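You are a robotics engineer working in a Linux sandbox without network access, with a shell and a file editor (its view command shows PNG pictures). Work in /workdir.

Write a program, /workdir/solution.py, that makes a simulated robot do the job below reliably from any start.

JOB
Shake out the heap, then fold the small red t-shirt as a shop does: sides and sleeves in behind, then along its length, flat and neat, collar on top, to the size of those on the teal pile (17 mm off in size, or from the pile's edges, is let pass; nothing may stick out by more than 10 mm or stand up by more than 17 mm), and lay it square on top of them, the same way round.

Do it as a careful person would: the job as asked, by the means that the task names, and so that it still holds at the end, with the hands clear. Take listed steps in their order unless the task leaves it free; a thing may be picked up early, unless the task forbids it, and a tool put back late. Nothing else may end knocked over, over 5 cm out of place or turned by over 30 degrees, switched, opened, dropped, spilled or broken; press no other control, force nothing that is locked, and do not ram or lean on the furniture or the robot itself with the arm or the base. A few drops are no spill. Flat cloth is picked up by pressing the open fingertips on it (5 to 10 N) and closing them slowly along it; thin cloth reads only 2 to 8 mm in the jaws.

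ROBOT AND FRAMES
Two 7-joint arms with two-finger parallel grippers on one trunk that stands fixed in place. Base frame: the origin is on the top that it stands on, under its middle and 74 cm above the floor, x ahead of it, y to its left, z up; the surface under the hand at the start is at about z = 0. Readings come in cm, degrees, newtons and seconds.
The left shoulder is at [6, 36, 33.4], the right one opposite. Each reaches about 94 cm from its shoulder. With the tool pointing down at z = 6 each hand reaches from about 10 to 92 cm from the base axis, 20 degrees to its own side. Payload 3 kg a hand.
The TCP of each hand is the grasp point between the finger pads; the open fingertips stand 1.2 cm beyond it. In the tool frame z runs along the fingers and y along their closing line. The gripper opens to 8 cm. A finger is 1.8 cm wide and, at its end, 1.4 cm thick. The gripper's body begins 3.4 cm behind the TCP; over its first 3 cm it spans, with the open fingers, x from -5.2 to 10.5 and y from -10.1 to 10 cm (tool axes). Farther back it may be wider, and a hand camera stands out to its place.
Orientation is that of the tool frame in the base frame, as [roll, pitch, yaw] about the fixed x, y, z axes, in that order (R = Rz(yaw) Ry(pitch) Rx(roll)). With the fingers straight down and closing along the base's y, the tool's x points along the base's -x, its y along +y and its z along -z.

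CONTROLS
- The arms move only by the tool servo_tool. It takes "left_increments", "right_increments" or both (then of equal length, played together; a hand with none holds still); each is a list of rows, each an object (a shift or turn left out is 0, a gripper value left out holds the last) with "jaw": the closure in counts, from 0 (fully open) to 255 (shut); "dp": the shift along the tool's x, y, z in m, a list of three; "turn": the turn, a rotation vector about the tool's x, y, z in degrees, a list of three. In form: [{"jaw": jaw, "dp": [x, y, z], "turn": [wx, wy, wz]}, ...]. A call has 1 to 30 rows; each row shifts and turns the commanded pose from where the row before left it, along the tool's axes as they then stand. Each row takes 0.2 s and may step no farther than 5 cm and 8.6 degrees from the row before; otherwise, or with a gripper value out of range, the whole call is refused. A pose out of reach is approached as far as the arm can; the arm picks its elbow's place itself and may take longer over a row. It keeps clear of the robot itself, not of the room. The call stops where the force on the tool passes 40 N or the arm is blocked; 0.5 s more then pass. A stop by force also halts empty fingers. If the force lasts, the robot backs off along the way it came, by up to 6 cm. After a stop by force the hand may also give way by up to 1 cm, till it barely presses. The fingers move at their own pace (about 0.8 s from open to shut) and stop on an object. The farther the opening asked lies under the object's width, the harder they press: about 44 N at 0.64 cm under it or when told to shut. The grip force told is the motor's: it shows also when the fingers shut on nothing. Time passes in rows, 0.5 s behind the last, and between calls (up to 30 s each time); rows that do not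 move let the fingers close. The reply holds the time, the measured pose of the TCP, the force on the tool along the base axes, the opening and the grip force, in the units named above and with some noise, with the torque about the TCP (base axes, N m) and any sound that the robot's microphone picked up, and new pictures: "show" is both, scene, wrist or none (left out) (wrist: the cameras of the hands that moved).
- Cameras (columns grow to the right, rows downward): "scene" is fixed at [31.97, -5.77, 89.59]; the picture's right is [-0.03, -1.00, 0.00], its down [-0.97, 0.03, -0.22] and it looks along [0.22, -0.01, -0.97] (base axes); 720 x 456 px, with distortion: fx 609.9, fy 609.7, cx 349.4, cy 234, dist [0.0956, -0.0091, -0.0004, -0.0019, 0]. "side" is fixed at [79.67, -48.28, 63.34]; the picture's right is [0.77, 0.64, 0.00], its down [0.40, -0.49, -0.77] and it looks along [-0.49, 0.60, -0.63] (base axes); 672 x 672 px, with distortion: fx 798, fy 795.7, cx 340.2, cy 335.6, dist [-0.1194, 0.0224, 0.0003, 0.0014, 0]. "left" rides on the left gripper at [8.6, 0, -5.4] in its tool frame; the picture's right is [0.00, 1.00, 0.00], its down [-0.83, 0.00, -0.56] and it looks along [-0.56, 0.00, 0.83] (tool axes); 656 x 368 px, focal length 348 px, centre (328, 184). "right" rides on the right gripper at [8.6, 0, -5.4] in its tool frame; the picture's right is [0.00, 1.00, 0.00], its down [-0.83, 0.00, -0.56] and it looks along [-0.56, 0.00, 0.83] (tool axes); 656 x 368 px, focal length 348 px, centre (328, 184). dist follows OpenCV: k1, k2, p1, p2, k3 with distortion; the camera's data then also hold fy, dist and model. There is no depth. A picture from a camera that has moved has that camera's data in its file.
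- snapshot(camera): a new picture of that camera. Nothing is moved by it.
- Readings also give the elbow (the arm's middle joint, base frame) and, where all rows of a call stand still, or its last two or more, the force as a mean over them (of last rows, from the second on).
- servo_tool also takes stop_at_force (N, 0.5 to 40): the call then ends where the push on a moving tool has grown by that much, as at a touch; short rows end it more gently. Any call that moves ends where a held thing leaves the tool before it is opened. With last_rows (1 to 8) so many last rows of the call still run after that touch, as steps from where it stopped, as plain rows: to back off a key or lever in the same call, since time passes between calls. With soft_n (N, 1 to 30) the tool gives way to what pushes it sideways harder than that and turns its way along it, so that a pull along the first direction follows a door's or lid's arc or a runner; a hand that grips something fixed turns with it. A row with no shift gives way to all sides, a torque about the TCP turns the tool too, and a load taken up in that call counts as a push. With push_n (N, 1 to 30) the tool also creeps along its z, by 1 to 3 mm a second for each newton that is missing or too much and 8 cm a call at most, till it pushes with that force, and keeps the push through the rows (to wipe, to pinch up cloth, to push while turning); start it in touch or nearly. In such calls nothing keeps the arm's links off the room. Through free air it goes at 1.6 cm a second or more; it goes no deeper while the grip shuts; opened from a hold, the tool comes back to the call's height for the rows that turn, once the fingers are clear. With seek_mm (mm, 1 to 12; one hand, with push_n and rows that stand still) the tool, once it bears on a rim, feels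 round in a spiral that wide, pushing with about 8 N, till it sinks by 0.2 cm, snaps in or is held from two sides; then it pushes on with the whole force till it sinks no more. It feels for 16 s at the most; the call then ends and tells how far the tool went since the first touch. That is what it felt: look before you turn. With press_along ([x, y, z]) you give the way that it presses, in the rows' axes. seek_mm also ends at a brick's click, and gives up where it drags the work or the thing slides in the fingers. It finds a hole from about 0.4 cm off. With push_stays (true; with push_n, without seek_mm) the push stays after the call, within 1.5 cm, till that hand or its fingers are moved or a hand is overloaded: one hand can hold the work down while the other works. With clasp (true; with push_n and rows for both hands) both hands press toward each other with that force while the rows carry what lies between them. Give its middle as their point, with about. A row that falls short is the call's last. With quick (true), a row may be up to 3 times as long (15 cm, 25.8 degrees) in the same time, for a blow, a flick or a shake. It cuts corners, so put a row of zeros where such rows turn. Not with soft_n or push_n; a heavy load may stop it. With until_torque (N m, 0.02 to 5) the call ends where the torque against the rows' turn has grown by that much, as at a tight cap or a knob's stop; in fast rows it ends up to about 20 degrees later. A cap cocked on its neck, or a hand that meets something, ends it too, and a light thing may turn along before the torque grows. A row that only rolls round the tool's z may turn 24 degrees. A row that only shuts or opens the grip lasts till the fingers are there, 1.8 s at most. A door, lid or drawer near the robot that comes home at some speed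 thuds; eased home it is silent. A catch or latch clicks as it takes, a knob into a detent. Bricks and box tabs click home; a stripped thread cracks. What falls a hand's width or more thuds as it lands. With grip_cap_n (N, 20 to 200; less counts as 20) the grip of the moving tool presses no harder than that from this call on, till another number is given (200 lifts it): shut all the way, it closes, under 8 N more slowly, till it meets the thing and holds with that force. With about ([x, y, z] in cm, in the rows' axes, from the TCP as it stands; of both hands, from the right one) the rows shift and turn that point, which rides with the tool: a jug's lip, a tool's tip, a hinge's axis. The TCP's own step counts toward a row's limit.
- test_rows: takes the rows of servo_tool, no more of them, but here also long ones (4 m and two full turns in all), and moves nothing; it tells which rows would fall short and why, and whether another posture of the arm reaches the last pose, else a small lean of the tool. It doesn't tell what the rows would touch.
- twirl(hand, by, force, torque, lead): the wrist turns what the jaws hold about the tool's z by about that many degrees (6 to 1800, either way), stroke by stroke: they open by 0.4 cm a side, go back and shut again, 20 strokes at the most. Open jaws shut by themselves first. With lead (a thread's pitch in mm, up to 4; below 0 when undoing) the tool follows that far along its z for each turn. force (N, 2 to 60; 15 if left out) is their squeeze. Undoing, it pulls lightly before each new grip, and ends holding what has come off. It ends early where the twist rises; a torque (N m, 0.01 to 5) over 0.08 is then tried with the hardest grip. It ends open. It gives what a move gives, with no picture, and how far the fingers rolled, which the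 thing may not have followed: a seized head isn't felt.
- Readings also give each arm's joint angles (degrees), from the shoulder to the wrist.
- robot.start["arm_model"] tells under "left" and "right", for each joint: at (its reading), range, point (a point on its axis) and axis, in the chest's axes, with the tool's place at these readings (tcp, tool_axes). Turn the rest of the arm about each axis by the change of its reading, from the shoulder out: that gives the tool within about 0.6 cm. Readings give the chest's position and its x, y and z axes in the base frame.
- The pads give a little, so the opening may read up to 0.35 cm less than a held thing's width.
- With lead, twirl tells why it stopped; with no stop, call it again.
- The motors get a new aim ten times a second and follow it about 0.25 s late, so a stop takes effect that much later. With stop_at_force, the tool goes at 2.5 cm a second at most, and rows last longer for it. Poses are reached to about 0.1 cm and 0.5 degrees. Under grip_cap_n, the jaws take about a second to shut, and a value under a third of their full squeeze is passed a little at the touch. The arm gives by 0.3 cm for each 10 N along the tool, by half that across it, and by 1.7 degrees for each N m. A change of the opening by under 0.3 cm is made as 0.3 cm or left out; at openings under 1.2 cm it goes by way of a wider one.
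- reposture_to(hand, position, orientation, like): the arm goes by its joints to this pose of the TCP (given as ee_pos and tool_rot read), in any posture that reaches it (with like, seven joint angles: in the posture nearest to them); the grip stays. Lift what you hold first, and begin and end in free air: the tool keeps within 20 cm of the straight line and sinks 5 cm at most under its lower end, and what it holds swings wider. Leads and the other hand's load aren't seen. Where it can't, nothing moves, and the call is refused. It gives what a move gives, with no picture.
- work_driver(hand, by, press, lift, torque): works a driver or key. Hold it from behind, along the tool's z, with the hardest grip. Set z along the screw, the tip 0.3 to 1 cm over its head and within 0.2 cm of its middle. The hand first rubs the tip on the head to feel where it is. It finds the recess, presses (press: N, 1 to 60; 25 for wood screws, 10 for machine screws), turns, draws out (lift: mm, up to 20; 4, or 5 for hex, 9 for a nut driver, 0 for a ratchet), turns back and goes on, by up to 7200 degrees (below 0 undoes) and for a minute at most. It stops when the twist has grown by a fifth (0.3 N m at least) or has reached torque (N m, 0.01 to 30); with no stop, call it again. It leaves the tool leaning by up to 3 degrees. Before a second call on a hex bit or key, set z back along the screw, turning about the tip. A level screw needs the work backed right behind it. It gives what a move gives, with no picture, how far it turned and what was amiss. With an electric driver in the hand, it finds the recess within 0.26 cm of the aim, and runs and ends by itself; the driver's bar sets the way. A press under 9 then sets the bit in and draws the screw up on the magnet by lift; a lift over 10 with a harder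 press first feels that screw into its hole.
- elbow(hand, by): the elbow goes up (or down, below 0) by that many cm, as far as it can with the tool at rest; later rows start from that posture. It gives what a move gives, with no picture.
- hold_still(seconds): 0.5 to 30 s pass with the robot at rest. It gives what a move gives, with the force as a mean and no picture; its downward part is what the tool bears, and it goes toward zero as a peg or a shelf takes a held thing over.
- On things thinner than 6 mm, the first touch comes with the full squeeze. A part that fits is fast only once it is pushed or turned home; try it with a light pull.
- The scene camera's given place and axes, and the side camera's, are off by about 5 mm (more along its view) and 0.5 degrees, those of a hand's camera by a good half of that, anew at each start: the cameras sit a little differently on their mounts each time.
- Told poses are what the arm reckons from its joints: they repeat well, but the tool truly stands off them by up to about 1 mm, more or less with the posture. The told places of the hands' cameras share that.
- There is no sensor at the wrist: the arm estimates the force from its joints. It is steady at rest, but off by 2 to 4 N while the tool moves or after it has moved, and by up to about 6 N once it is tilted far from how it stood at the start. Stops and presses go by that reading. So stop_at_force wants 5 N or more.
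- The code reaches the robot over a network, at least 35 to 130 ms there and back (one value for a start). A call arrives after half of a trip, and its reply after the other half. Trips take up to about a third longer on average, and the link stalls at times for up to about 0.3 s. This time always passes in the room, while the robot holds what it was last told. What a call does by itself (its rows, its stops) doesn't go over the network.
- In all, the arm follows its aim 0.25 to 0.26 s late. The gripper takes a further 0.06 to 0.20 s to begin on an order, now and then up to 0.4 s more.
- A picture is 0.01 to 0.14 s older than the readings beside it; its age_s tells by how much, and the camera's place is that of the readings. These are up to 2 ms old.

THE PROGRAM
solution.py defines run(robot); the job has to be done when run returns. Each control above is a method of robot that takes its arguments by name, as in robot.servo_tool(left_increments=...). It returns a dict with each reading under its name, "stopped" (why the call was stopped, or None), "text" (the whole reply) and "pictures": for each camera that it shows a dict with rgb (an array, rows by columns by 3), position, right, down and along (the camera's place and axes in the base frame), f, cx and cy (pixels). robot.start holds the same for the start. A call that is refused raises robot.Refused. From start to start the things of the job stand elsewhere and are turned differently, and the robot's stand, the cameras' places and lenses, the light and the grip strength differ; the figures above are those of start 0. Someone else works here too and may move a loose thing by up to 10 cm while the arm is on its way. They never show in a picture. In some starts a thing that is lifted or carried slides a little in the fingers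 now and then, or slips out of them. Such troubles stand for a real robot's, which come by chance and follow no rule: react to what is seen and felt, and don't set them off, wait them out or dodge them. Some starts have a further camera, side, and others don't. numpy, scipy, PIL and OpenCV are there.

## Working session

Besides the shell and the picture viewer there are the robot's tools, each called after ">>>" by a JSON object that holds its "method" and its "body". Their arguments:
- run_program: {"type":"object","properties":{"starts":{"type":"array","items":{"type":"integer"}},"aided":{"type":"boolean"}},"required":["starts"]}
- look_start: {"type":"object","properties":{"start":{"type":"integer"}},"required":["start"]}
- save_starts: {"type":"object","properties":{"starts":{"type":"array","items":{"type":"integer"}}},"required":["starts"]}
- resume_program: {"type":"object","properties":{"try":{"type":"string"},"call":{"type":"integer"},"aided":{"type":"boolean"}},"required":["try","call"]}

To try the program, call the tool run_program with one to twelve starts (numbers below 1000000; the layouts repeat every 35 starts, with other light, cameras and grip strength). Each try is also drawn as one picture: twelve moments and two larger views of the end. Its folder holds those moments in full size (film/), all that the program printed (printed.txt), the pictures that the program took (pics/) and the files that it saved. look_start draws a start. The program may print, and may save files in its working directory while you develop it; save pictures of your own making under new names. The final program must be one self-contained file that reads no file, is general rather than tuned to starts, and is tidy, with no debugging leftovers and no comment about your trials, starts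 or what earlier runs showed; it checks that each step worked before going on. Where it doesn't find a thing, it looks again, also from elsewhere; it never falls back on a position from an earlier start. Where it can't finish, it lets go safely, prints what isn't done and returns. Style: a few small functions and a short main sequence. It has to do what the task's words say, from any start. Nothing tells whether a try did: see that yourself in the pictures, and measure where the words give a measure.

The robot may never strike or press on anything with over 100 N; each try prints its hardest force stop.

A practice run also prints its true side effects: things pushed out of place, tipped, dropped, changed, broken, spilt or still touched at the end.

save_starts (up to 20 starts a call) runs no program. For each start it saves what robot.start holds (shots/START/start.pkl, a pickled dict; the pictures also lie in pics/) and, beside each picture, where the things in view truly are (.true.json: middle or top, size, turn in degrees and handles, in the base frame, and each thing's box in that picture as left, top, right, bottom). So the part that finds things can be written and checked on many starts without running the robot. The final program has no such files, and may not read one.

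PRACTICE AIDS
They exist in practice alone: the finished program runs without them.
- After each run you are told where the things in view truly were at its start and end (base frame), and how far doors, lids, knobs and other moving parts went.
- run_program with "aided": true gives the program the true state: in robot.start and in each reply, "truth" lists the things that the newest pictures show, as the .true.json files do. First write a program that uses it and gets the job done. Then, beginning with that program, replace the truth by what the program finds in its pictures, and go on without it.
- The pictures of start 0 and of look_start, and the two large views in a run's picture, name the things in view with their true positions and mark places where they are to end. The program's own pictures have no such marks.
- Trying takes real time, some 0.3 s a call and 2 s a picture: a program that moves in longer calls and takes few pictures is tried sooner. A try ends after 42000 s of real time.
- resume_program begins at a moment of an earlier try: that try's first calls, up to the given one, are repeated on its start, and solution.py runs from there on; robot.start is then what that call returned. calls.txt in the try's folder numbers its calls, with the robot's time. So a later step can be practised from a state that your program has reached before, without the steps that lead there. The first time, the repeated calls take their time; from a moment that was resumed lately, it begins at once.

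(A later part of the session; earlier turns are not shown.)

```bash
cd /workdir; ls; ls src dev runs | head -100; wc -l src/*.py; cat dev/build.sh
```

```text
data
dev
pics
runs
shots
solution.py
src
start0
viz
dev:
base0.py
base1.py
build.sh
collect.py
devlog.py
exp.py
exp_reach.py
fake.py
geo.py
looks.py
sheet0.py
sheet1.py
starts.py
t1.py
t10.py
t2.py
t3.py
t4.py
t5.py
t6.py
t7.py
t8.py
t9.py

runs:
002_start1
004_start0
005_start0
005_start17
005_start25
005_start28
006_start0
006_start11
006_start17
006_start2
006_start21
006_start22
006_start23
006_start25
006_start26
006_start28
006_start7
006_start9
007_start0
007_start1
007_start10
007_start13
007_start16
007_start18
007_start19
007_start27
007_start3
007_start34
007_start4
007_start5
008_start11
008_start12
008_start14
008_start15
008_start17
008_start2
008_start20
008_start4
008_start6
008_start7
008_start8
008_start9
009_start21
009_start22
009_start23
009_start24
009_start25
009_start26
009_start28
009_start29
009_start30
009_start31
009_start32
009_start4
010_start0
010_start1
010_start12
010_start15
010_start16
010_start2
010_start20
010_start28
010_start29
010_start3
010_start34
010_start5
011_start1
011_start12
011_start29

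src:
a_head.py
b_maps.py
c_arms.py
   62 src/a_head.py
  122 src/b_maps.py
  209 src/c_arms.py
  132 src/d_seeing.py
  101 src/e_plans.py
   76 src/f_hands.py
  702 total
cd /workdir; cat src/[a-z]_*.py dev/devlog.py ${1:-dev/exp.py} > solution.py; cd /tmp && python -c "exec(open('/workdir/solution.py').read())"
```

```bash
cd /workdir; cat src/a_head.py src/b_maps.py
```

```text
"""Shake out a red t-shirt, fold it as a shop does and lay it on the teal pile.

Lengths are in cm and angles in degrees, in the robot's base frame. The shirt's own
coordinates are u (across, from the middle) and v (from the hem toward the collar).
"""
from collections import namedtuple

import cv2
import numpy as np
from scipy.optimize import minimize
from scipy.spatial.transform import Rotation

LEFT, RIGHT = BOTH = (0, 1)
NAMES = ("left", "right")
SIDES = np.array([1, -1])


class Trouble(Exception):
    """A step did not come out as it should."""


# ---------------------------------------------------------------- plane geometry

def norm(v):
    return np.linalg.norm(v, axis=-1)


def unit(v):
    v = np.asarray(v, float)
    return v / np.maximum(norm(v), 1e-9)[..., None]


def heading(v):
    return np.degrees(np.arctan2(v[..., 1], v[..., 0]))


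def direction(angle):
    return np.stack([np.cos(np.radians(angle)), np.sin(np.radians(angle))], -1)


def wrap(angle, middle=0, period=360):
    return (angle - middle + period / 2) % period - period / 2 + middle


class Frame(namedtuple("Frame", "origin angle")):
    """Coordinates on the table: v runs along `angle` and u to the left of it."""

    def at(self, uv):
        uv = np.asarray(uv, float)
        return self.origin + uv[..., :1] * direction(self.angle + 90) + uv[..., 1:] * direction(self.angle)

    def local(self, xy):
        return (xy - self.origin) @ direction(np.array([self.angle + 90, self.angle])).T


def trace(corners, step=1.0):
    """Evenly spaced points along a polyline."""
    corners = np.asarray(corners, float)
    run = np.r_[0, np.cumsum(norm(np.diff(corners, axis=0)))]
    at = np.linspace(0, run[-1], max(int(round(run[-1] / step)), 1) + 1)
    return np.stack([np.interp(at, run, column) for column in corners.T], -1)


# ---------------------------------------------------------------- pictures as maps of the table

CELL = 0.2
MAP_ORIGIN = np.array([-6.0, -76.0])
MAP_XY = MAP_ORIGIN + CELL * np.stack(np.mgrid[:530, :760], -1)
FINGER_ROW = 272  # below this row a hand camera sees its own fingers


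def sample(picture, xy, z):
    """Colours that a hand camera saw at the points xy of height z, and whether it saw them."""
    ray = np.concatenate([xy, np.full(xy.shape[:-1] + (1,), z)], -1) - picture["position"]
    depth = np.maximum(ray @ picture["along"], 1e-3)
    column = picture["f"] * (ray @ picture["right"]) / depth + picture["cx"]
    row = picture["f"] * (ray @ picture["down"]) / depth + picture["cy"]
    seen = (column > 1) & (column < picture["rgb"].shape[1] - 2) & (row > 1) & (row < FINGER_ROW)
    colours = cv2.remap(picture["rgb"].astype(np.float32), column.astype(np.float32), row.astype(np.float32),
                        cv2.INTER_LINEAR, borderMode=cv2.BORDER_REPLICATE)
    return colours + 1e-3, seen


def lookup(layer, xy):
    """A map's values at the points xy."""
    index = np.clip(np.rint((xy - MAP_ORIGIN) / CELL).astype(int), 0, np.array(layer.shape) - 1)
    return layer[index[..., 0], index[..., 1]]


def opened(mask, size):
    disc = cv2.getStructuringElement(cv2.MORPH_ELLIPSE, (int(size / CELL) | 1,) * 2)
    return cv2.morphologyEx(mask.astype(np.uint8), cv2.MORPH_OPEN, disc) > 0


def depth_in(mask):
    """Distance from a mask's edge: positive inside, negative outside."""
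    inside, outside = (cv2.distanceTransform(np.pad(m, 1, constant_values=rim).astype(np.uint8), cv2.DIST_L2, 5)
                       for m, rim in ((mask, False), (~mask, True)))
    return CELL * np.where(mask, inside[1:-1, 1:-1] - 0.5, 0.5 - outside[1:-1, 1:-1])


def largest(mask, convex=False):
    """The largest patch of a mask, with its holes filled."""
    contours, _ = cv2.findContours(mask.astype(np.uint8), cv2.RETR_EXTERNAL, cv2.CHAIN_APPROX_NONE)
    patch = np.zeros(mask.shape, np.uint8)
    if contours:
        contour = max(contours, key=cv2.contourArea)
        cv2.fillPoly(patch, [cv2.convexHull(contour) if convex else contour], 1)
    return patch > 0


def tints(colours):
    """Log ratios red to green and green to blue, which shadows hardly change."""
    return np.log(colours[..., 0] / colours[..., 1]), np.log(colours[..., 1] / colours[..., 2])


def balanced(picture, table):
    """The picture with its colours scaled so that the table's wood in it is neutral."""
    colours, seen = sample(picture, MAP_XY[::3, ::3], 0)
    wood = colours[seen & table[::3, ::3]]
    if len(wood) < 50:
        wood = colours[seen]
    redness, yellowness = tints(wood)
    wood = wood[np.abs(redness - 0.13) < 0.27]
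    if len(wood) == 0:
        raise Trouble("the table is not in view")
    wood = wood[tints(wood)[1] >= np.percentile(tints(wood)[1], 30)]
    return dict(picture, rgb=(picture["rgb"] + 4.0) / np.median(wood, axis=0))


def is_red(colours):
    redness, yellowness = tints(colours)
    return redness - 0.5 * yellowness > 0.24


def is_teal(colours):
    return tints(colours)[0] < -0.42


def agreed(pictures, test, z, xy=MAP_XY):
    """Where the test holds at height z in every picture that shows the place."""
    passed, shown = np.ones(xy.shape[:2], bool), np.zeros(xy.shape[:2], bool)
    for picture in pictures:
        colours, seen = sample(picture, xy, z)
        passed &= test(colours) | ~seen
        shown |= seen
    return passed & shown


def best_span(places, weights):
    """The interval of places, to the nearest half cm, whose weights have the greatest sum."""
    sums = np.r_[0, np.cumsum(np.bincount(np.rint(2 * (places - places.min())).astype(int), weights))]
    end = np.argmax(sums - np.minimum.accumulate(sums))
    return places.min() - 0.25 + np.array([np.argmin(sums[:end + 1]), end]) / 2


def best_rectangle(votes):
    """Mask of the rectangle that gathers the most votes."""
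    xy, weights = MAP_XY[::4, ::4].reshape(-1, 2), votes[::4, ::4].ravel()
    found = []
    for angle in np.arange(0.5, 90):
        frame = Frame(np.zeros(2), angle)
        uv, spans = frame.local(xy), np.zeros((2, 2))
        within = weights > -np.inf
        for axis in (0, 1) * 3:
            spans[axis] = best_span(uv[:, axis], np.where(within, weights, 0) + 0.5 * (not spans.any()))
            within = (uv[:, axis] > spans[axis, 0]) & (uv[:, axis] < spans[axis, 1])
        found.append((weights[((uv > spans[:, 0]) & (uv < spans[:, 1])).all(1)].sum(), frame, spans))
    _, frame, spans = max(found, key=lambda entry: entry[0])
    uv = frame.local(MAP_XY)
    return ((uv > spans[:, 0]) & (uv < spans[:, 1])).all(-1)


def find_table(pictures):
    """The table's top: the rectangle that is most yellow."""
    votes, shown = np.zeros(MAP_XY.shape[:2]), np.zeros(MAP_XY.shape[:2])
    for picture in pictures:
        colours, seen = sample(picture, MAP_XY, 0)
        red, green, blue = np.moveaxis(cv2.blur(colours, (5, 5)), -1, 0)
        woodiness = 1.08 * np.minimum(red, green) - blue
        vote = np.clip(8 * (woodiness / np.percentile(woodiness[seen], 96) - 0.66), -1, 1)
        votes += seen * np.where((red > 1.5 * green) | (green > 1.3 * red), -0.1, vote)
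        shown += seen
    return best_rectangle(np.where(shown > 0, votes / np.maximum(shown, 1), -0.05))
```

```bash
cd /workdir; cat src/c_arms.py
```

```text
# ---------------------------------------------------------------- the arms: reach and clearance
# A pose is [x, y, z, yaw, tilt x, tilt y] of the fingertips. Untilted, the fingers point down, close across
# the yaw and have their camera behind them; the tilt is the way and the angle by which they point aside.
# A station holds the poses of the left and the right hand, a path is an array of stations, and further
# leading axes hold alternative paths.

TIP = 1.2
CAMERA_PLACE = np.array([8.6, 0, -5.4 - TIP])
SHOULDERS = np.array([[6.0, 36.0, 33.4], [6.0, -36.0, 33.4]])
UPPER_ARM, FOREARM, WRIST_OFFSET, HAND_LENGTH = 32.7, 39.3, 8.8, 21.9
BALL_RADII = np.array([8.5, 8, 8, 7, 6.5, 7, 6.5, 5.5, 4.5, 4.5, 4, 4.5])
HAND_BALLS = np.array([[0, 0, -13], [0, 6, -8], [0, -6, -8], [7, 0, -7], [0, 0, -6]])
UNDERSIDE = np.array([[x, y, -4.6] for x, y in ((-5.2, 0), (10.5, 0), (-3, 10), (3, 10), (-3, -10), (3, -10),
                                                (0, 5), (0, -5), (9, 3), (9, -3), (5, 0))])
COLUMNS = np.array([[6.0, 36.0, 10.0], [6.0, -36.0, 10.0], [0.0, 0.0, 6.0]])  # x, y, radius
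TILTS = np.vstack([(0, 0)] + [size * direction(np.arange(0, 360, 360 / count))
                              for size, count in ((10, 6), (20, 8), (32, 10), (45, 10))])
COMFORT = 2.0  # a margin beyond this is worth nothing more

HOME = np.array([[42.0, 22, 44, -90, 0, 0], [42, -22, 44, 90, 0, 0]])
PARKED = np.array([[34.0, 52, 44, -45, 0, 0], [34, -52, 44, 45, 0, 0]])


def poses(xy, z, yaw, tilt=np.zeros(2)):
    return np.stack(np.broadcast_arrays(xy[..., 0], xy[..., 1], z, yaw, tilt[..., 0], tilt[..., 1]), -1).astype(float)


def tool_axes(pose):
    """The tool's x, y and z axes as the rows of a matrix."""
    angle, way = np.radians(norm(pose[..., 4:]))[..., None], unit(pose[..., 4:])
    rows = []
    for level in (-direction(pose[..., 3]), direction(pose[..., 3] + 90)):
        part = (level * way).sum(-1, keepdims=True)
        rows.append(np.concatenate([level + part * (np.cos(angle) - 1) * way, part * np.sin(angle)], -1))
    return np.stack(rows + [np.concatenate([np.sin(angle) * way, -np.cos(angle)], -1)], -2)


def middle_yaw(hand, xy):
    """The yaw at which the last joint stands in the middle of its range."""
    return heading(xy - SHOULDERS[hand, :2]) - 45 * SIDES[hand]


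def arm_at(hand, pose, room):
    """Middles of the balls that stand for an arm, and its margin of reach and of room for the hand."""
    shoulder, axes = SHOULDERS[hand], tool_axes(pose)
    along = axes[..., 2, :]
    top = pose[..., :3] - HAND_LENGTH * along
    back = shoulder + (0, 0, 15) - top
    wrist = top + WRIST_OFFSET * unit(back - (back * along).sum(-1, keepdims=True) * along)
    span, out = norm(wrist - shoulder), unit(wrist - shoulder)
    ahead = np.clip((span ** 2 + UPPER_ARM ** 2 - FOREARM ** 2) / (2 * span), -UPPER_ARM, UPPER_ARM)[..., None]
    elbow = shoulder + ahead * out + np.sqrt(UPPER_ARM ** 2 - ahead ** 2) * unit((0, 0, 1) - out[..., 2:] * out)
    arm = [shoulder + k * (elbow - shoulder) for k in (0.1, 0.55)]
    arm += [elbow + k * (wrist - elbow) for k in (0, 0.35, 0.7, 1)] + [top]
    balls = np.concatenate([np.stack(arm, -2), pose[..., None, :3] + HAND_BALLS @ axes], -2)

    twist = np.abs(pose[..., 3] - middle_yaw(hand, pose[..., :2]))
    bend = np.degrees(np.arccos(np.clip((unit(wrist - elbow) * along).sum(-1), -1, 1)))
    columns = norm(balls[..., 5:, None, :2] - COLUMNS[:, :2]) - COLUMNS[:, 2] - BALL_RADII[5:, None]
    body = pose[..., None, :3] + UNDERSIDE @ axes
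    over_pile = np.maximum(-lookup(room.pile_depth, body[..., :2]), 3 * (body[..., 2] - room.pile_top - 0.5))
    return balls, np.min([71 - span, span - 21, (155 - twist) / 5, (165 - bend) / 5, columns.min((-1, -2)) + 2,
                          over_pile.min(-1), 3 * (body[..., 2].min(-1) - 1)], 0)


def gap_between(balls, others):
    squares = (balls ** 2).sum(-1)[..., None] + (others ** 2).sum(-1)[..., None, :] - 2 * balls @ others.swapaxes(-1, -2)
    return (np.sqrt(np.abs(squares)) - BALL_RADII - BALL_RADII[:, None]).min((-1, -2))


def margins(stations, room):
    """By how much each station is in reach and clear of the robot, the table and the pile."""
    (left, left_margin), (right, right_margin) = (arm_at(hand, stations[..., hand, :], room) for hand in BOTH)
    return np.min([left_margin, right_margin, gap_between(left, right)], 0)


def eased(paths, room):
    """The paths with the hands tilted where they are short of room, and each path's merit: its margin, less for tilts."""
    paths, found = paths.copy(), margins(paths, room)
    tight = (found < COMFORT) & (found.min(-1, keepdims=True) > -16)
    stations, rows = paths[tight], np.arange(tight.sum())
    options = stations + np.pad(TILTS, ((0, 0), (4, 0)))[:, None, None]
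    arms = [arm_at(hand, options[..., hand, :], room) for hand in BOTH]
    cost = 0.03 * norm(TILTS)[:, None]
    picks = [(np.minimum(margin, COMFORT) - cost).argmax(0) for _, margin in arms]
    for hand in BOTH * 2:
        balls, margin = arms[hand]
        gap = gap_between(balls, arms[1 - hand][0][picks[1 - hand], rows])
        picks[hand] = (1.5 * np.minimum(margin, COMFORT) + np.minimum(gap, COMFORT) - 2 * cost).argmax(0)
    paths[tight] = np.stack([options[picks[hand], rows, hand] for hand in BOTH], -2)
    found[tight] = margins(paths[tight], room)
    return paths, np.minimum(found, 2 * COMFORT).min(-1) - 0.02 * norm(paths[..., 4:]).mean((-1, -2))


def best_of(paths, room, bonus=0):
    """The best of some alternative paths."""
    paths, merits = eased(np.asarray(paths), room)
    if merits.max() < -1.5:
        raise Trouble("the arms have no room for the next move")
    return paths[np.argmax(np.where(merits < min(merits.max(), 0), -np.inf, merits + bonus))]


def facing_hands(left, right, left_z, right_z, turn):
    """Stations with the hands facing each other; at no turn the left one is to the left of the right one."""
    inward = np.clip(1.8 * (22 - norm(left - right)), 0, 12)[..., None] * direction(turn - 90)
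    return np.stack(np.broadcast_arrays(poses(left, left_z, turn - 90, inward), poses(right, right_z, turn + 90, -inward)), -2)


def one_hand(hand, pose):
    """Stations with the other hand parked."""
    return np.where(np.arange(2)[:, None] == hand, pose[..., None, :], PARKED)


def swing(start, end, count=7):
    """Stations between two others, the hands turning about their middle."""
    k = np.linspace(0, 1, count + 2)[1:-1]
    path = start + k[:, None, None] * (end - start)
    first, last = (station[LEFT, :2] - station[RIGHT, :2] for station in (start, end))
    angles = [wrap(heading(line), station[:, 3].mean() + 90) for line, station in ((first, start), (last, end))]
    half = np.interp(k, (0, 1), (norm(first), norm(last)))[:, None] / 2 * direction(np.interp(k, (0, 1), angles))
    path[..., :2] = path[..., :2].mean(1, keepdims=True) + SIDES[:, None] * half[:, None]
    return path


def moved(station, by=(0, 0), z=None):
    """The station shifted over the table, and set to another height."""
    station = station + np.r_[by, 0, 0, 0, 0]
    if z is not None:
        station[..., 2] = z
    return station


# ---------------------------------------------------------------- the arms: moving

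class Rig:
    """The robot with its latest readings."""

    def __init__(self, robot):
        self.robot, self.now = robot, robot.start

    def tool(self, hand):
        turn = Rotation.from_euler("xyz", self.now[NAMES[hand] + "_tool_rot"], degrees=True)
        return np.array(self.now[NAMES[hand] + "_ee_pos"]), turn

    def pose(self, hand):
        place, turn = self.tool(hand)
        _, closing, along = turn.as_matrix().T
        tip, tilt = place + TIP * along, unit(along[:2]) * np.degrees(np.arccos(np.clip(-along[2], -1, 1)))
        untilted = tool_axes(poses(tip, 0, 0, tilt)) @ closing
        return poses(tip, tip[2], wrap(heading(untilted * (-1, 1, 1)) - 90, middle_yaw(hand, tip[:2])), tilt)

    def station(self):
        return np.stack([self.pose(hand) for hand in BOTH])

    def check_hold(self, hands):
        if any(self.now[NAMES[hand] + "_finger_gap"] < 0.08 for hand in hands):
            raise Trouble("the cloth is not in the fingers")

    def rows(self, hand, path, jaws):
        place, turn = self.tool(hand)
        rows = []
        for index, pose in enumerate(path[:, hand]):
            axes = tool_axes(pose)
            next_place, next_turn = pose[:3] - TIP * axes[2], Rotation.from_matrix(axes.T)
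            rows.append({"dp": (turn.inv().apply(next_place - place) / 100).tolist(),
                         "turn": (turn.inv() * next_turn).as_rotvec(degrees=True).tolist()})
            if index in jaws:
                rows[-1]["jaw"] = int(round(255 * (1 - jaws[index] / 8)))
            place, turn = next_place, next_turn
        return rows

    def play(self, path, hands=BOTH, jaws=(), **options):
        """One call with a row for each station; jaws maps row numbers to openings."""
        rows = {NAMES[hand] + "_increments": self.rows(hand, np.asarray(path), jaws) for hand in hands}
        self.now = self.robot.servo_tool(**rows, **options)

    def go(self, *legs, hands=BOTH, step=4.6, opening=None, **options):
        """Move through stations and paths, and check that the hands got there."""
        path = np.concatenate([np.reshape(leg, (-1, 2, 6)) for leg in (self.station(),) + legs])
        moves = np.diff(path, axis=0)[:, hands]
        turning = (np.abs(moves[..., 3]) + 0.6 * norm(moves[..., 4:])) / 7 + norm(moves[..., 4:]) / 17
        ends = np.r_[0, np.cumsum(np.maximum((norm(moves[..., :3]) + 0.15 * turning) / step, turning).max(1) + 1e-3)]
        at = np.linspace(0, ends[-1], int(ends[-1]) + 2)[1:]
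        rows = np.stack([np.interp(at, ends, column) for column in path.reshape(-1, 12).T], -1).reshape(-1, 2, 6)
        for first in range(0, len(rows), 30):
            part = rows[first:first + 30]
            self.play(part, hands, () if opening is None or first else {0: opening}, **options)
            if self.now["stopped"] and "stop_at_force" in options:
                return
            if self.now["stopped"] or norm((self.station() - part[-1])[hands, :3]).max() > 2:
                raise Trouble("a move was cut short: %s" % (self.now["stopped"] or "out of reach"))

    def travel(self, goal, room, height, *then, **options):
        """Go to a station by the clearest of several ways at the given height, and then on."""
        here, ways = self.station(), []
        start, end = (moved(station, z=np.maximum(station[:, 2], height)) for station in (here, goal))
        straight = start + np.linspace(0, 1, 9)[1:-1, None, None] * (end - start)
        for way in (straight, swing(start, end)):
            for detour in ((0, 0), HOME[:, :2].mean(0) - way[3, :, :2].mean(0), (10, 0)):
                ways.append(np.concatenate([[start], way + np.hanning(9)[1:-1, None, None] * np.r_[detour, 0, 0, 0, 0], [end]]))
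        spread = [norm(way[:, LEFT, :2] - way[:, RIGHT, :2]) for way in ways]
        strain = np.array([np.abs(line - np.linspace(line[0], line[-1], len(line))).max() for line in spread])
        self.go(best_of(ways, room, -0.3 * strain - np.tile((0, 0.8, 0.8), 2)), goal, *then, **options)

    def picture(self, hand):
        picture = self.robot.snapshot(camera=NAMES[hand])["pictures"][NAMES[hand]]
        return {key: np.asarray(picture[key]) for key in ("rgb", "position", "right", "down", "along", "f", "cx", "cy")}
```

```bash
cd /workdir; cat src/d_seeing.py
```

```text
# ---------------------------------------------------------------- finding things

Box = namedtuple("Box", "frame width length")  # the frame's origin is the middle
Room = namedtuple("Room", "table free_depth pile_depth pile_top")
EMPTY_ROOM = Room(None, None, np.full(MAP_XY.shape[:2], -99.0), 0.0)

# Half the outline of a flat t-shirt of this cut, from the hem's middle round to the neck.
HEM_CORNER, ARMPIT, CUFF_LOW, CUFF_HIGH, SHOULDER, NECK_SIDE, NECK = HALF_SHIRT = np.array(
    [(14.8, 0), (14.8, 23), (19, 22), (24, 29.5), (14.5, 36.5), (5.5, 41.3), (0, 39.5)])
MIRROR = np.array([-1, 1])
SHIRT = trace(np.vstack([HALF_SHIRT, HALF_SHIRT[::-1] * MIRROR, HEM_CORNER]))


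def survey(rig, room):
    """Pictures of the whole table from both hands."""
    pictures = []
    for tilt in (0, -23, -45):
        rig.travel(poses(np.array([[42, 20], [42, -20]]), 47, 0, np.array([tilt, 0])), room, 36)
        pictures += [rig.picture(hand) for hand in BOTH]
    return pictures


def opposite_views(rig, room, target, angle, distance, slant):
    """Two pictures of a point [x, y, z] by one hand, slanting in from opposite sides, best along the angle."""
    paths, bonus = [], []
    for hand in BOTH:
        for off in (0, 20, -20, 45, -45, 90):
            yaws = wrap(angle + off, middle_yaw(hand, target[:2]) - 90, 180) + np.array([0, 180])
            pose = poses(target, target[2] + distance * np.cos(np.radians(slant)), yaws, (slant - 26) * direction(yaws))
            pose[:, :2] -= distance * np.sin(np.radians(slant)) * direction(yaws)
            pose[:, :3] -= CAMERA_PLACE @ tool_axes(pose)
            paths.append((hand, one_hand(hand, pose)))
            bonus.append(min(margins(paths[-1][1], room).min(), 3) - abs(off) / 45 - 0.01 * norm(target - SHOULDERS[hand]))
    hand, path = paths[np.argmax(bonus)]
    pictures = []
    for station in sorted(eased(path, room)[0] if max(bonus) < -2 else path, key=lambda s: abs(s - rig.station())[hand, 3]):
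        rig.travel(station, room, 30)
        pictures.append(balanced(rig.picture(hand), room.table))
    return pictures


def box_round(mask, angle):
    """The least rectangle round a mask, with its length nearest to the given angle."""
    points = MAP_XY[mask]
    frames = [Frame(np.zeros(2), angle + turn) for turn in np.arange(-45, 45, 0.5)]
    ends = np.array([np.percentile(frame.local(points[::3]), (0.5, 99.5), axis=0) for frame in frames])
    frame = frames[np.argmin(np.diff(ends, axis=1).prod(-1))]
    low, high = np.percentile(frame.local(points), (0.05, 99.95), axis=0)
    return Box(Frame(frame.at((low + high) / 2), frame.angle), *(high - low + CELL))


def patch_in(pictures, test, z, where):
    return largest(opened(agreed(pictures, test, z) & where, 0.6))


def aligned(pictures, test, z, where):
    """Two opposite views, each moved half way to the other, which cancels the camera's mounting error."""
    masks = [patch_in([picture], test, z, where).astype(np.float32) for picture in pictures]
    both = np.logical_and(*(sample(picture, MAP_XY, z)[1] for picture in pictures)) & where
    first, second = (np.where(both, 2 * mask - 1, 0).astype(np.float32) for mask in masks)
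    match = cv2.matchTemplate(np.pad(first, 12), second * (depth_in(both) > 12 * CELL), cv2.TM_CCORR)
    shift = np.r_[CELL * (np.array(np.unravel_index(match.argmax(), match.shape)) - 12), 0]
    return [dict(picture, position=picture["position"] + k * shift) for picture, k in zip(pictures, (-0.5, 0.5))]


def measure_pile(pictures, top, where):
    """The top shirt of the pile; its frame points to the collar, which is the end with the blunt corners."""
    mask = patch_in(pictures, is_teal, top, where)
    if not mask.any():
        raise Trouble("the pile is not in view")
    box = box_round(mask, 0)
    whole = patch_in(aligned(pictures, is_teal, top - 1, where), is_teal, top - 1, where)
    fills = []
    for angle in box.frame.angle + np.arange(0, 360, 90):
        end = box_round(whole, angle)
        strip = np.stack(np.meshgrid(np.linspace(-0.45, 0.45, 30) * end.width, end.length / 2 - np.linspace(0.2, 2.5, 12)), -1)
        fills.append((lookup(whole, end.frame.at(strip)).mean() + (end.width > end.length), angle, end))
    _, angle, end = min(fills)
    return Box(Frame(box.frame.origin, angle), end.width, end.length)


def room_round(table, pictures):
    """What is free on the table, given the pile on its tray and the robot's feet."""
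    pile = patch_in(pictures, is_teal, 3.5, table)
    if pile.sum() * CELL ** 2 < 100:
        raise Trouble("the pile is not in view")
    pile_depth = depth_in(largest(pile, convex=True)) + 1.2
    feet = (norm(MAP_XY[..., None, :] - COLUMNS[:, :2]) - COLUMNS[:, 2]).min(-1)
    return Room(table, np.min([depth_in(table), -pile_depth - 2.5, feet - 2], 0), pile_depth, 5.0)


def red_patch(pictures, room, z=0.3):
    mask = patch_in(pictures, is_red, z, depth_in(room.table) > -0.5)
    if mask.sum() * CELL ** 2 < 80:
        raise Trouble("the red shirt is not in view")
    return mask


def corners_of(mask, reach):
    """The convex corners of a mask's outline, with how far the outline turns at each."""
    contour = max(cv2.findContours(mask.astype(np.uint8), cv2.RETR_EXTERNAL, cv2.CHAIN_APPROX_NONE)[0], key=len)
    points = MAP_XY[contour[:, 0, 1], contour[:, 0, 0]]
    points = trace(np.vstack([points, points[:1]]), 0.25)[:-1]
    count = int(reach / 0.25)
    turn = wrap(heading(np.roll(points, -count, 0) - points) - heading(points - np.roll(points, count, 0)))
    turn *= np.sign(turn.sum())
    peaks = (turn >= np.max([np.roll(turn, k) for k in range(-count, count + 1)], 0)) & (turn > 25)
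    return points[peaks], turn[peaks]


def far_tips(mask):
    """Pairs of tips that stick out of a crumpled shirt, the sharpest and farthest apart first."""
    tips, turn = corners_of(mask, 2.5)
    first, second = np.triu_indices(len(tips), 1)
    worth = norm(tips[first] - tips[second]) + 0.03 * np.minimum(turn[first], 90) + 0.03 * np.minimum(turn[second], 90)
    order = np.argsort(-worth)[:6]
    return np.stack([tips[first], tips[second]], 1)[order], worth[order]


def find_hem(mask):
    """The best match of two square corners a hem's width apart: its frame, its width and its misfit."""
    depth, (tips, _), found = depth_in(mask), corners_of(mask, 3), [(None, 0, np.inf)]
    for a in tips:
        for b in tips[np.abs(norm(tips - a) - 2 * HEM_CORNER[0] + 2) < 5]:
            frame, width = Frame((a + b) / 2, heading(a - b) - 90), norm(a - b)
            if lookup(depth, frame.at((0, 6))) > 0:
                rim = trace(np.array([(-1, 9), (-1, 0), (1, 0), (1, 9)]) * (width / 2, 1))
                misfit = [np.minimum(np.abs(lookup(depth, frame.at(line))), 3).mean() for line in (rim, SHIRT)]
                found.append((frame, width, misfit[0] + 0.2 * misfit[1] + 0.1 * abs(width - 2 * HEM_CORNER[0])))
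    return min(found, key=lambda entry: entry[2])
```

```bash
cd /workdir; cat src/e_plans.py src/f_hands.py; cat dev/exp.py dev/devlog.py dev/exp_reach.py
```

```text
# ---------------------------------------------------------------- the paths of each step
# The functions take a frame, or many at once, and give both ways of sharing the work between the hands.

HEM_HALF = HEM_CORNER[0] - 1.2  # where the hem is held
Lays = namedtuple("Lays", "frames merits")  # merits: for each way, for each frame


def either_way(a, b, a_z, b_z, angle):
    """Paths with the left hand on a, and on b; a lies to the left of b, seen along the angle."""
    return np.stack([facing_hands(a, b, a_z, b_z, wrap(angle)), facing_hands(b, a, b_z, a_z, wrap(angle + 180))])


def abreast(frame, half, v, z):
    """Paths with the hands side by side, across the frame."""
    uv = np.stack(np.broadcast_arrays(half, np.asarray(v, float)), -1)
    return either_way(frame.at(uv), frame.at(uv * MIRROR), np.asarray(z), np.asarray(z), frame.angle)


def pick_paths(frame, half=HEM_HALF, v=1.5):
    return abreast(frame, half, (v, v + 4, v + 10), (0, 18, 40))


def lay_paths(frame, half, length, height):
    """Slanting down and backward, so that the cloth trails out along the frame."""
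    return abreast(frame, half, 1.5 + length * np.array([1, 0.66, 0.33, 0.07, 0]),
                   0.6 + height * np.array([1, 0.66, 0.33, 0.04, 0]))


def side_fold_paths(frame, side, half_width):
    k = np.linspace(0, 1, 3)
    ends = [frame.at(np.stack([side * (u + 2 * (half_width - u) * k), v + 0 * k], -1)) for u, v in ((22, 27), (13.5, 1.2))]
    return either_way(*ends, 10 * np.sin(np.pi * k), 4 * np.sin(np.pi * k), frame.angle - 90)


def length_fold_paths(frame):
    return abreast(frame, 7.5, (38, 19, 0), (0, 16, 0))


def transfer_paths(frame, pile):
    target = Frame(pile.frame.origin, pile.frame.angle + 180)
    return abreast(frame, 7.5, (0, 12), (0, 28)), abreast(target, 7.5, (12, 2, -9), (26, 15, 5))


def merits_of(paths, room):
    return eased(paths, room)[1]


def spare_room(frames, outline, room):
    return lookup(room.free_depth, frames.at(np.asarray(outline, float))).min(-1)


def frames_with_room(outline, room, most=600):
    """Frames spread over the table in which an outline lies on free wood and the hands come near its foot."""
    grid = np.stack(np.meshgrid(np.arange(10, 80, 2.5), np.arange(-60, 60, 2.5), np.arange(-180, 180, 10)), -1)
    grid = np.random.default_rng(0).permutation(grid.reshape(-1, 1, 3))
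    spare = spare_room(Frame(grid[..., :2], grid[..., 2]), outline, room)
    grid = grid[spare >= min(1, np.sort(spare)[-150])]
    near = margins(abreast(Frame(grid[..., :2], grid[..., 2]), HEM_HALF, (1.5,), (0,)), room).max((0, 2))
    grid = grid[near >= min(-9, np.sort(near)[-50])][:most]
    return Frame(grid[..., :2], grid[..., 2])


def fold_merits(frames, pile, room):
    """How well the arms can fold a shirt that lies in these frames and take it to the pile."""
    lift, put = (merits_of(paths, room) for paths in transfer_paths(frames, pile))
    put = put + max(1.5 - put.max(), 0)
    steps = [length_fold_paths(frames)] + [side_fold_paths(frames, side, pile.width / 2) for side in SIDES]
    return np.min([np.minimum(lift.T, put).max(-1)] + [merits_of(paths, room).max(0) for paths in steps], 0)


def lays_to_fold(pile, room):
    """Where the shirt can be laid flat by its hem and then be folded."""
    frames = frames_with_room(SHIRT[::3], room)
    spare = np.minimum(spare_room(frames, SHIRT, room) - 1, spare_room(frames, [(-15, 43), (15, 43), (0, 46)], room))
    merits = np.minimum(merits_of(lay_paths(frames, HEM_HALF, 45, 41), room), fold_merits(frames, pile, room))
    return Lays(frames, np.minimum(merits, spare) + 0.1 * np.minimum(spare, 6))


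def lays_to_swap(room):
    """Where the hem can be put down so that each hand then reaches the other's corner."""
    outline = trace(np.array([(-16, 0), (16, 0), (18, 34), (-18, 34), (-16, 0)]), 4)
    frames = frames_with_room(outline, room, 1200)
    lay, pick = (merits_of(paths, room) for paths in (lay_paths(frames, HEM_HALF, 30, 34), pick_paths(frames)))
    return Lays(frames, np.minimum(np.minimum(lay, pick[::-1]), spare_room(frames, outline, room)))


def lays_to_spread(room):
    """Where the shirt can be laid by its sleeves so that both hands then reach its hem."""
    outline = trace(np.array([(-21, 0), (21, 0), (15, 12), (15, 40), (-15, 40), (-15, 12), (-21, 0)]), 4)
    frames = frames_with_room(outline, room)
    hem = merits_of(pick_paths(Frame(frames.at((0, 28)), frames.angle + 180)), room).max(0)
    spare = spare_room(frames, outline, room)
    return Lays(frames, np.minimum(np.minimum(merits_of(lay_paths(frames, 22, 42, 32), room), hem), spare)
                + 0.1 * np.minimum(spare, 6))


def best_lay(lays, way):
    index = lays.merits[way].argmax()
    return Frame(lays.frames.origin[index, 0], lays.frames.angle[index, 0]), lays.merits[way, index]


# ---------------------------------------------------------------- handling cloth

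def feel_top(rig, room, xy):
    """The height of what lies at xy, by a light touch."""
    paths = [one_hand(hand, poses(xy, np.array([14, 3]), middle_yaw(hand, xy))) for hand in BOTH]
    hand = int(np.argmax(merits_of(np.array(paths), room._replace(pile_top=-9))))
    above = eased(paths[hand], room._replace(pile_top=-9))[0][0]
    rig.travel(above, room, 20, opening=0)
    low = above.copy()
    low[hand, 2] = -0.5
    rig.go(low, hands=[hand], step=0.5, stop_at_force=7)
    top = rig.pose(hand)[2]
    rig.go(above, opening=8)
    return top


def pinch(rig, room, station, hands=BOTH, opening=3.5, clear=2.5):
    """Press the open fingertips on the cloth and close them along it."""
    def at(z):
        return np.where(np.isin(BOTH, hands)[:, None], moved(station, z=z), station)

    rig.travel(at(14), room, 20, at(clear), opening=opening)
    rig.go(at(-0.3), hands=hands, step=0.5, stop_at_force=6)
    rig.play([rig.station()] * 7, hands, {3: opening * 2 / 3, 4: opening / 3, 5: 0}, push_n=7)


def let_go(rig, hands=BOTH, sweep=(0, 0), opening=3.5):
    """Open the fingers, sweep them aside, and rise."""
    here = rig.station()
    steps = [(0, 0.01), (0, 0.02), (0, 0.03), (0.5, 0.05), (1, 0.2), (1.2, 2), (1.2, 6), (1.2, 10), (1.2, 14)]
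    rig.play([moved(here, k * np.asarray(sweep), here[:, 2] + z) for k, z in steps], hands, {0: opening})


def shake_and_lay(rig, room, frame, way, widest, length, height):
    """Pull the hanging shirt taut between the hands, shake it, and lay it down along the frame."""
    half = norm(np.diff(rig.station()[:, :2], axis=0))[0] / 2
    spots = [abreast(frame, np.array([half, widest, widest, widest]), v + np.array([0, 0, -5, 5]), 47)[way]
             for v in length * np.array([0.9, 0.65, 0.4])]
    slack, taut = best_of(spots, room, (0.4, 0.2, 0))[:2]
    rig.travel(slack, room, 47)
    rig.check_hold(BOTH)
    rig.go(taut, step=0.5, stop_at_force=5)
    here = rig.station()
    flick = np.r_[5 * direction(frame.angle), 2, 0, 0, 0]
    half = norm(np.diff(here[:, :2], axis=0))[0] / 2 - 0.4
    here[:, :2] = here[:, :2].mean(0) + half * unit(here[:, :2] - here[:, :2].mean(0))
    rig.play([here + k * flick for k in (0, 1, -1, 1, -1, 0, 0, 0)], quick=True)
    rig.check_hold(BOTH)
    rig.go(eased(lay_paths(frame, half, length, height)[way], room)[0], step=3.5)
    rig.check_hold(BOTH)
    let_go(rig, sweep=-2 * direction(frame.angle))
    return half


def spread_by_tips(rig, room, mask, lays):
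    """Take the shirt by two far tips, which lets its hem fall free."""
    paths, bonus = [], []
    for (a, b), worth in zip(*far_tips(mask)):
        paths += list(pick_paths(Frame((a + b) / 2, heading(a - b) - 90), norm(a - b) / 2 - 1.6, 0))
        bonus += [2 * worth] * 2
    path = best_of(paths, room, np.array(bonus))
    pinch(rig, room, path[0], clear=5)
    rig.go(path[1:])
    rig.check_hold(BOTH)
    way = lays.merits.max(1).argmax()
    return shake_and_lay(rig, room, best_lay(lays, way)[0], way, 24, 42, 32)


def lay_by_hem(rig, room, hem, width, pick_way, frame, way, length, height):
    path = eased(pick_paths(hem, width / 2 - 1.2)[pick_way], room)[0]
    pinch(rig, room, path[0])
    rig.go(path[1:])
    rig.check_hold(BOTH)
    return shake_and_lay(rig, room, frame, way, HEM_CORNER[0] + 2, length, height)
def run(robot):
    rig = Rig(Spy(robot))
    try: experiment(rig)
    except Trouble as e: print('TROUBLE', rig.robot.n, e); log('TROUBLE', e)
def experiment(rig):
    pictures = survey(rig, EMPTY_ROOM); table = find_table(pictures)
    room = room_round(table, [balanced(p, table) for p in pictures])
    centre = MAP_XY[room.pile_depth > 0].mean(0)
    top = feel_top(rig, room, centre)
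    rough = box_round(room.pile_depth > 0, 0)
    pile = measure_pile(opposite_views(rig, room, np.r_[centre, top], rough.frame.angle + 45, 46, 25), top, norm(MAP_XY - centre) < 22)
    log('PILE', top, pile); t = time.time()
    fold, swap, spread = lays_to_fold(pile, room), lays_to_swap(room), lays_to_spread(room)
    log('PLAN', time.time() - t, *[best_lay(l, w) for l in (fold, swap, spread) for w in (0, 1)])
    pickle.dump(dict(room=tuple(room), pile=(tuple(pile.frame), pile.width, pile.length)), open('room.pkl', 'wb'))
    todo = ['fold', 'swap', 'fold']; last = None
    for k in range(6):
        pictures = [balanced(p, table) for p in survey(rig, room)]
        mask = red_patch(pictures, room); hem, width, misfit = find_hem(mask)
        save(rig, f'survey {last}', pictures, mask=mask); log('HEM', hem, width, misfit)
        print(last, rig.robot.n, rig.robot.things['red']['lies_open'], round(misfit, 2), end='; ')
        if last == 'fold' and misfit < 1.5:
            save(rig, 'close', opposite_views(rig, room, np.r_[hem.at((0, 21)), 0], hem.angle, 60, 8), hem=tuple(hem))
            save(rig, 'neck', opposite_views(rig, room, np.r_[hem.at((0, 33)), 0], hem.angle, 32, 15), hem=tuple(hem))
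        if not todo: break
        if misfit > 1.5:
            log('HALF', spread_by_tips(rig, room, mask, spread)); last = 'tips'; continue
        picks = merits_of(pick_paths(hem, width / 2 - 1.2), room); log('PICKS', picks)
        pick_way = int(picks.argmax()) if last != 'swap' else 1 - way
        last = todo.pop(0); lays = fold if last == 'fold' else swap
        way = int(lays.merits.max(1).argmax())
        log('HALF', lay_by_hem(rig, room, hem, width, pick_way, best_lay(lays, way)[0], way, *((45, 41) if last == 'fold' else (30, 34))), pick_way, way)


# ---- dev
import pickle, time
LOG = open('log.txt', 'w')
def log(*a): print(*a, file=LOG, flush=True)
np.set_printoptions(precision=2, suppress=True, linewidth=200)
class Spy:
    def __init__(s, robot): s.r = robot; s.start = robot.start; s.n = 0; s.truth = robot.start.get('truth') or []; s.Refused = robot.Refused; s.clock = 0; s.saved = 0; s.things = {}
    def __getattr__(s, name):
        def call(**kw):
            t = time.time(); r = getattr(s.r, name)(**kw); s.n += 1
            for x in r.get('truth') or []:
                if 'red' in x['name']: s.things['red'] = x
            if 'clock' in r:
                g = Rig(s); g.now = r; s.clock = r['clock']
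                log(f"#{s.n} real {time.time()-t:.0f} clk {r['clock']}", *[f"{h[0]} {g.pose(i).round(1).tolist()} F{r[h+'_force']} g{r[h+'_finger_gap']}" for i, h in enumerate(NAMES)],
                    str(r['stopped'])[:60], [k for k in kw if 'incr' not in k], len(kw.get('left_increments') or kw.get('right_increments') or []))
            return r
        return call
def small(p): return dict(p, rgb=p['rgb'].astype(np.float16) if p['rgb'].dtype != np.uint8 else p['rgb'])
def save(rig, tag, pictures, **kw):
    s = rig.robot
    pickle.dump(dict(kw, tag=tag, n=s.n, clock=s.clock, truth=s.things.get('red'), pictures=[small(p) for p in pictures]), open(f'look{s.saved:02d}.pkl', 'wb')); s.saved += 1
    log('LOOK', s.saved - 1, tag, 'call', s.n, s.things.get('red'))
def run(robot):
    rig = Rig(robot); rng = np.random.default_rng(int(rig.station().sum() * 100) % 10000); out = []
    base = moved(HOME, z=30)
    for hand in BOTH:
        idle = np.array([[48, 30, 30, -90, 0, 0], [48, -30, 30, 90, 0, 0.]]); st = idle.copy(); st[hand] = base[hand]
        rig.travel(st, EMPTY_ROOM, 30)
        for k in range(110):
            while True:
                xy = rng.uniform((5, -50), (75, 50)); z = rng.choice([0.5, 0.5, 15, 30, 45])
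                tilt = TILTS[rng.integers(len(TILTS))] * (rng.random() < 0.6)
                goal = st.copy(); goal[hand] = poses(xy, z, middle_yaw(hand, xy) + rng.uniform(-120, 120), tilt)
                m = margins(goal, EMPTY_ROOM); near = norm(xy) < 28 or k % 2
                if near and -5 < m < 5 and (goal[hand, :3] + UNDERSIDE @ tool_axes(goal[hand]))[:, 2].min() > 1: break
            path = st + np.linspace(0, 1, 9)[1:, None, None] * (goal - st)
            r = robot.test_rows(**{NAMES[hand] + '_increments': rig.rows(hand, path, ())})
            out.append((hand, path, r['text']))
    pickle.dump(out, open('reach.pkl', 'wb'))
```

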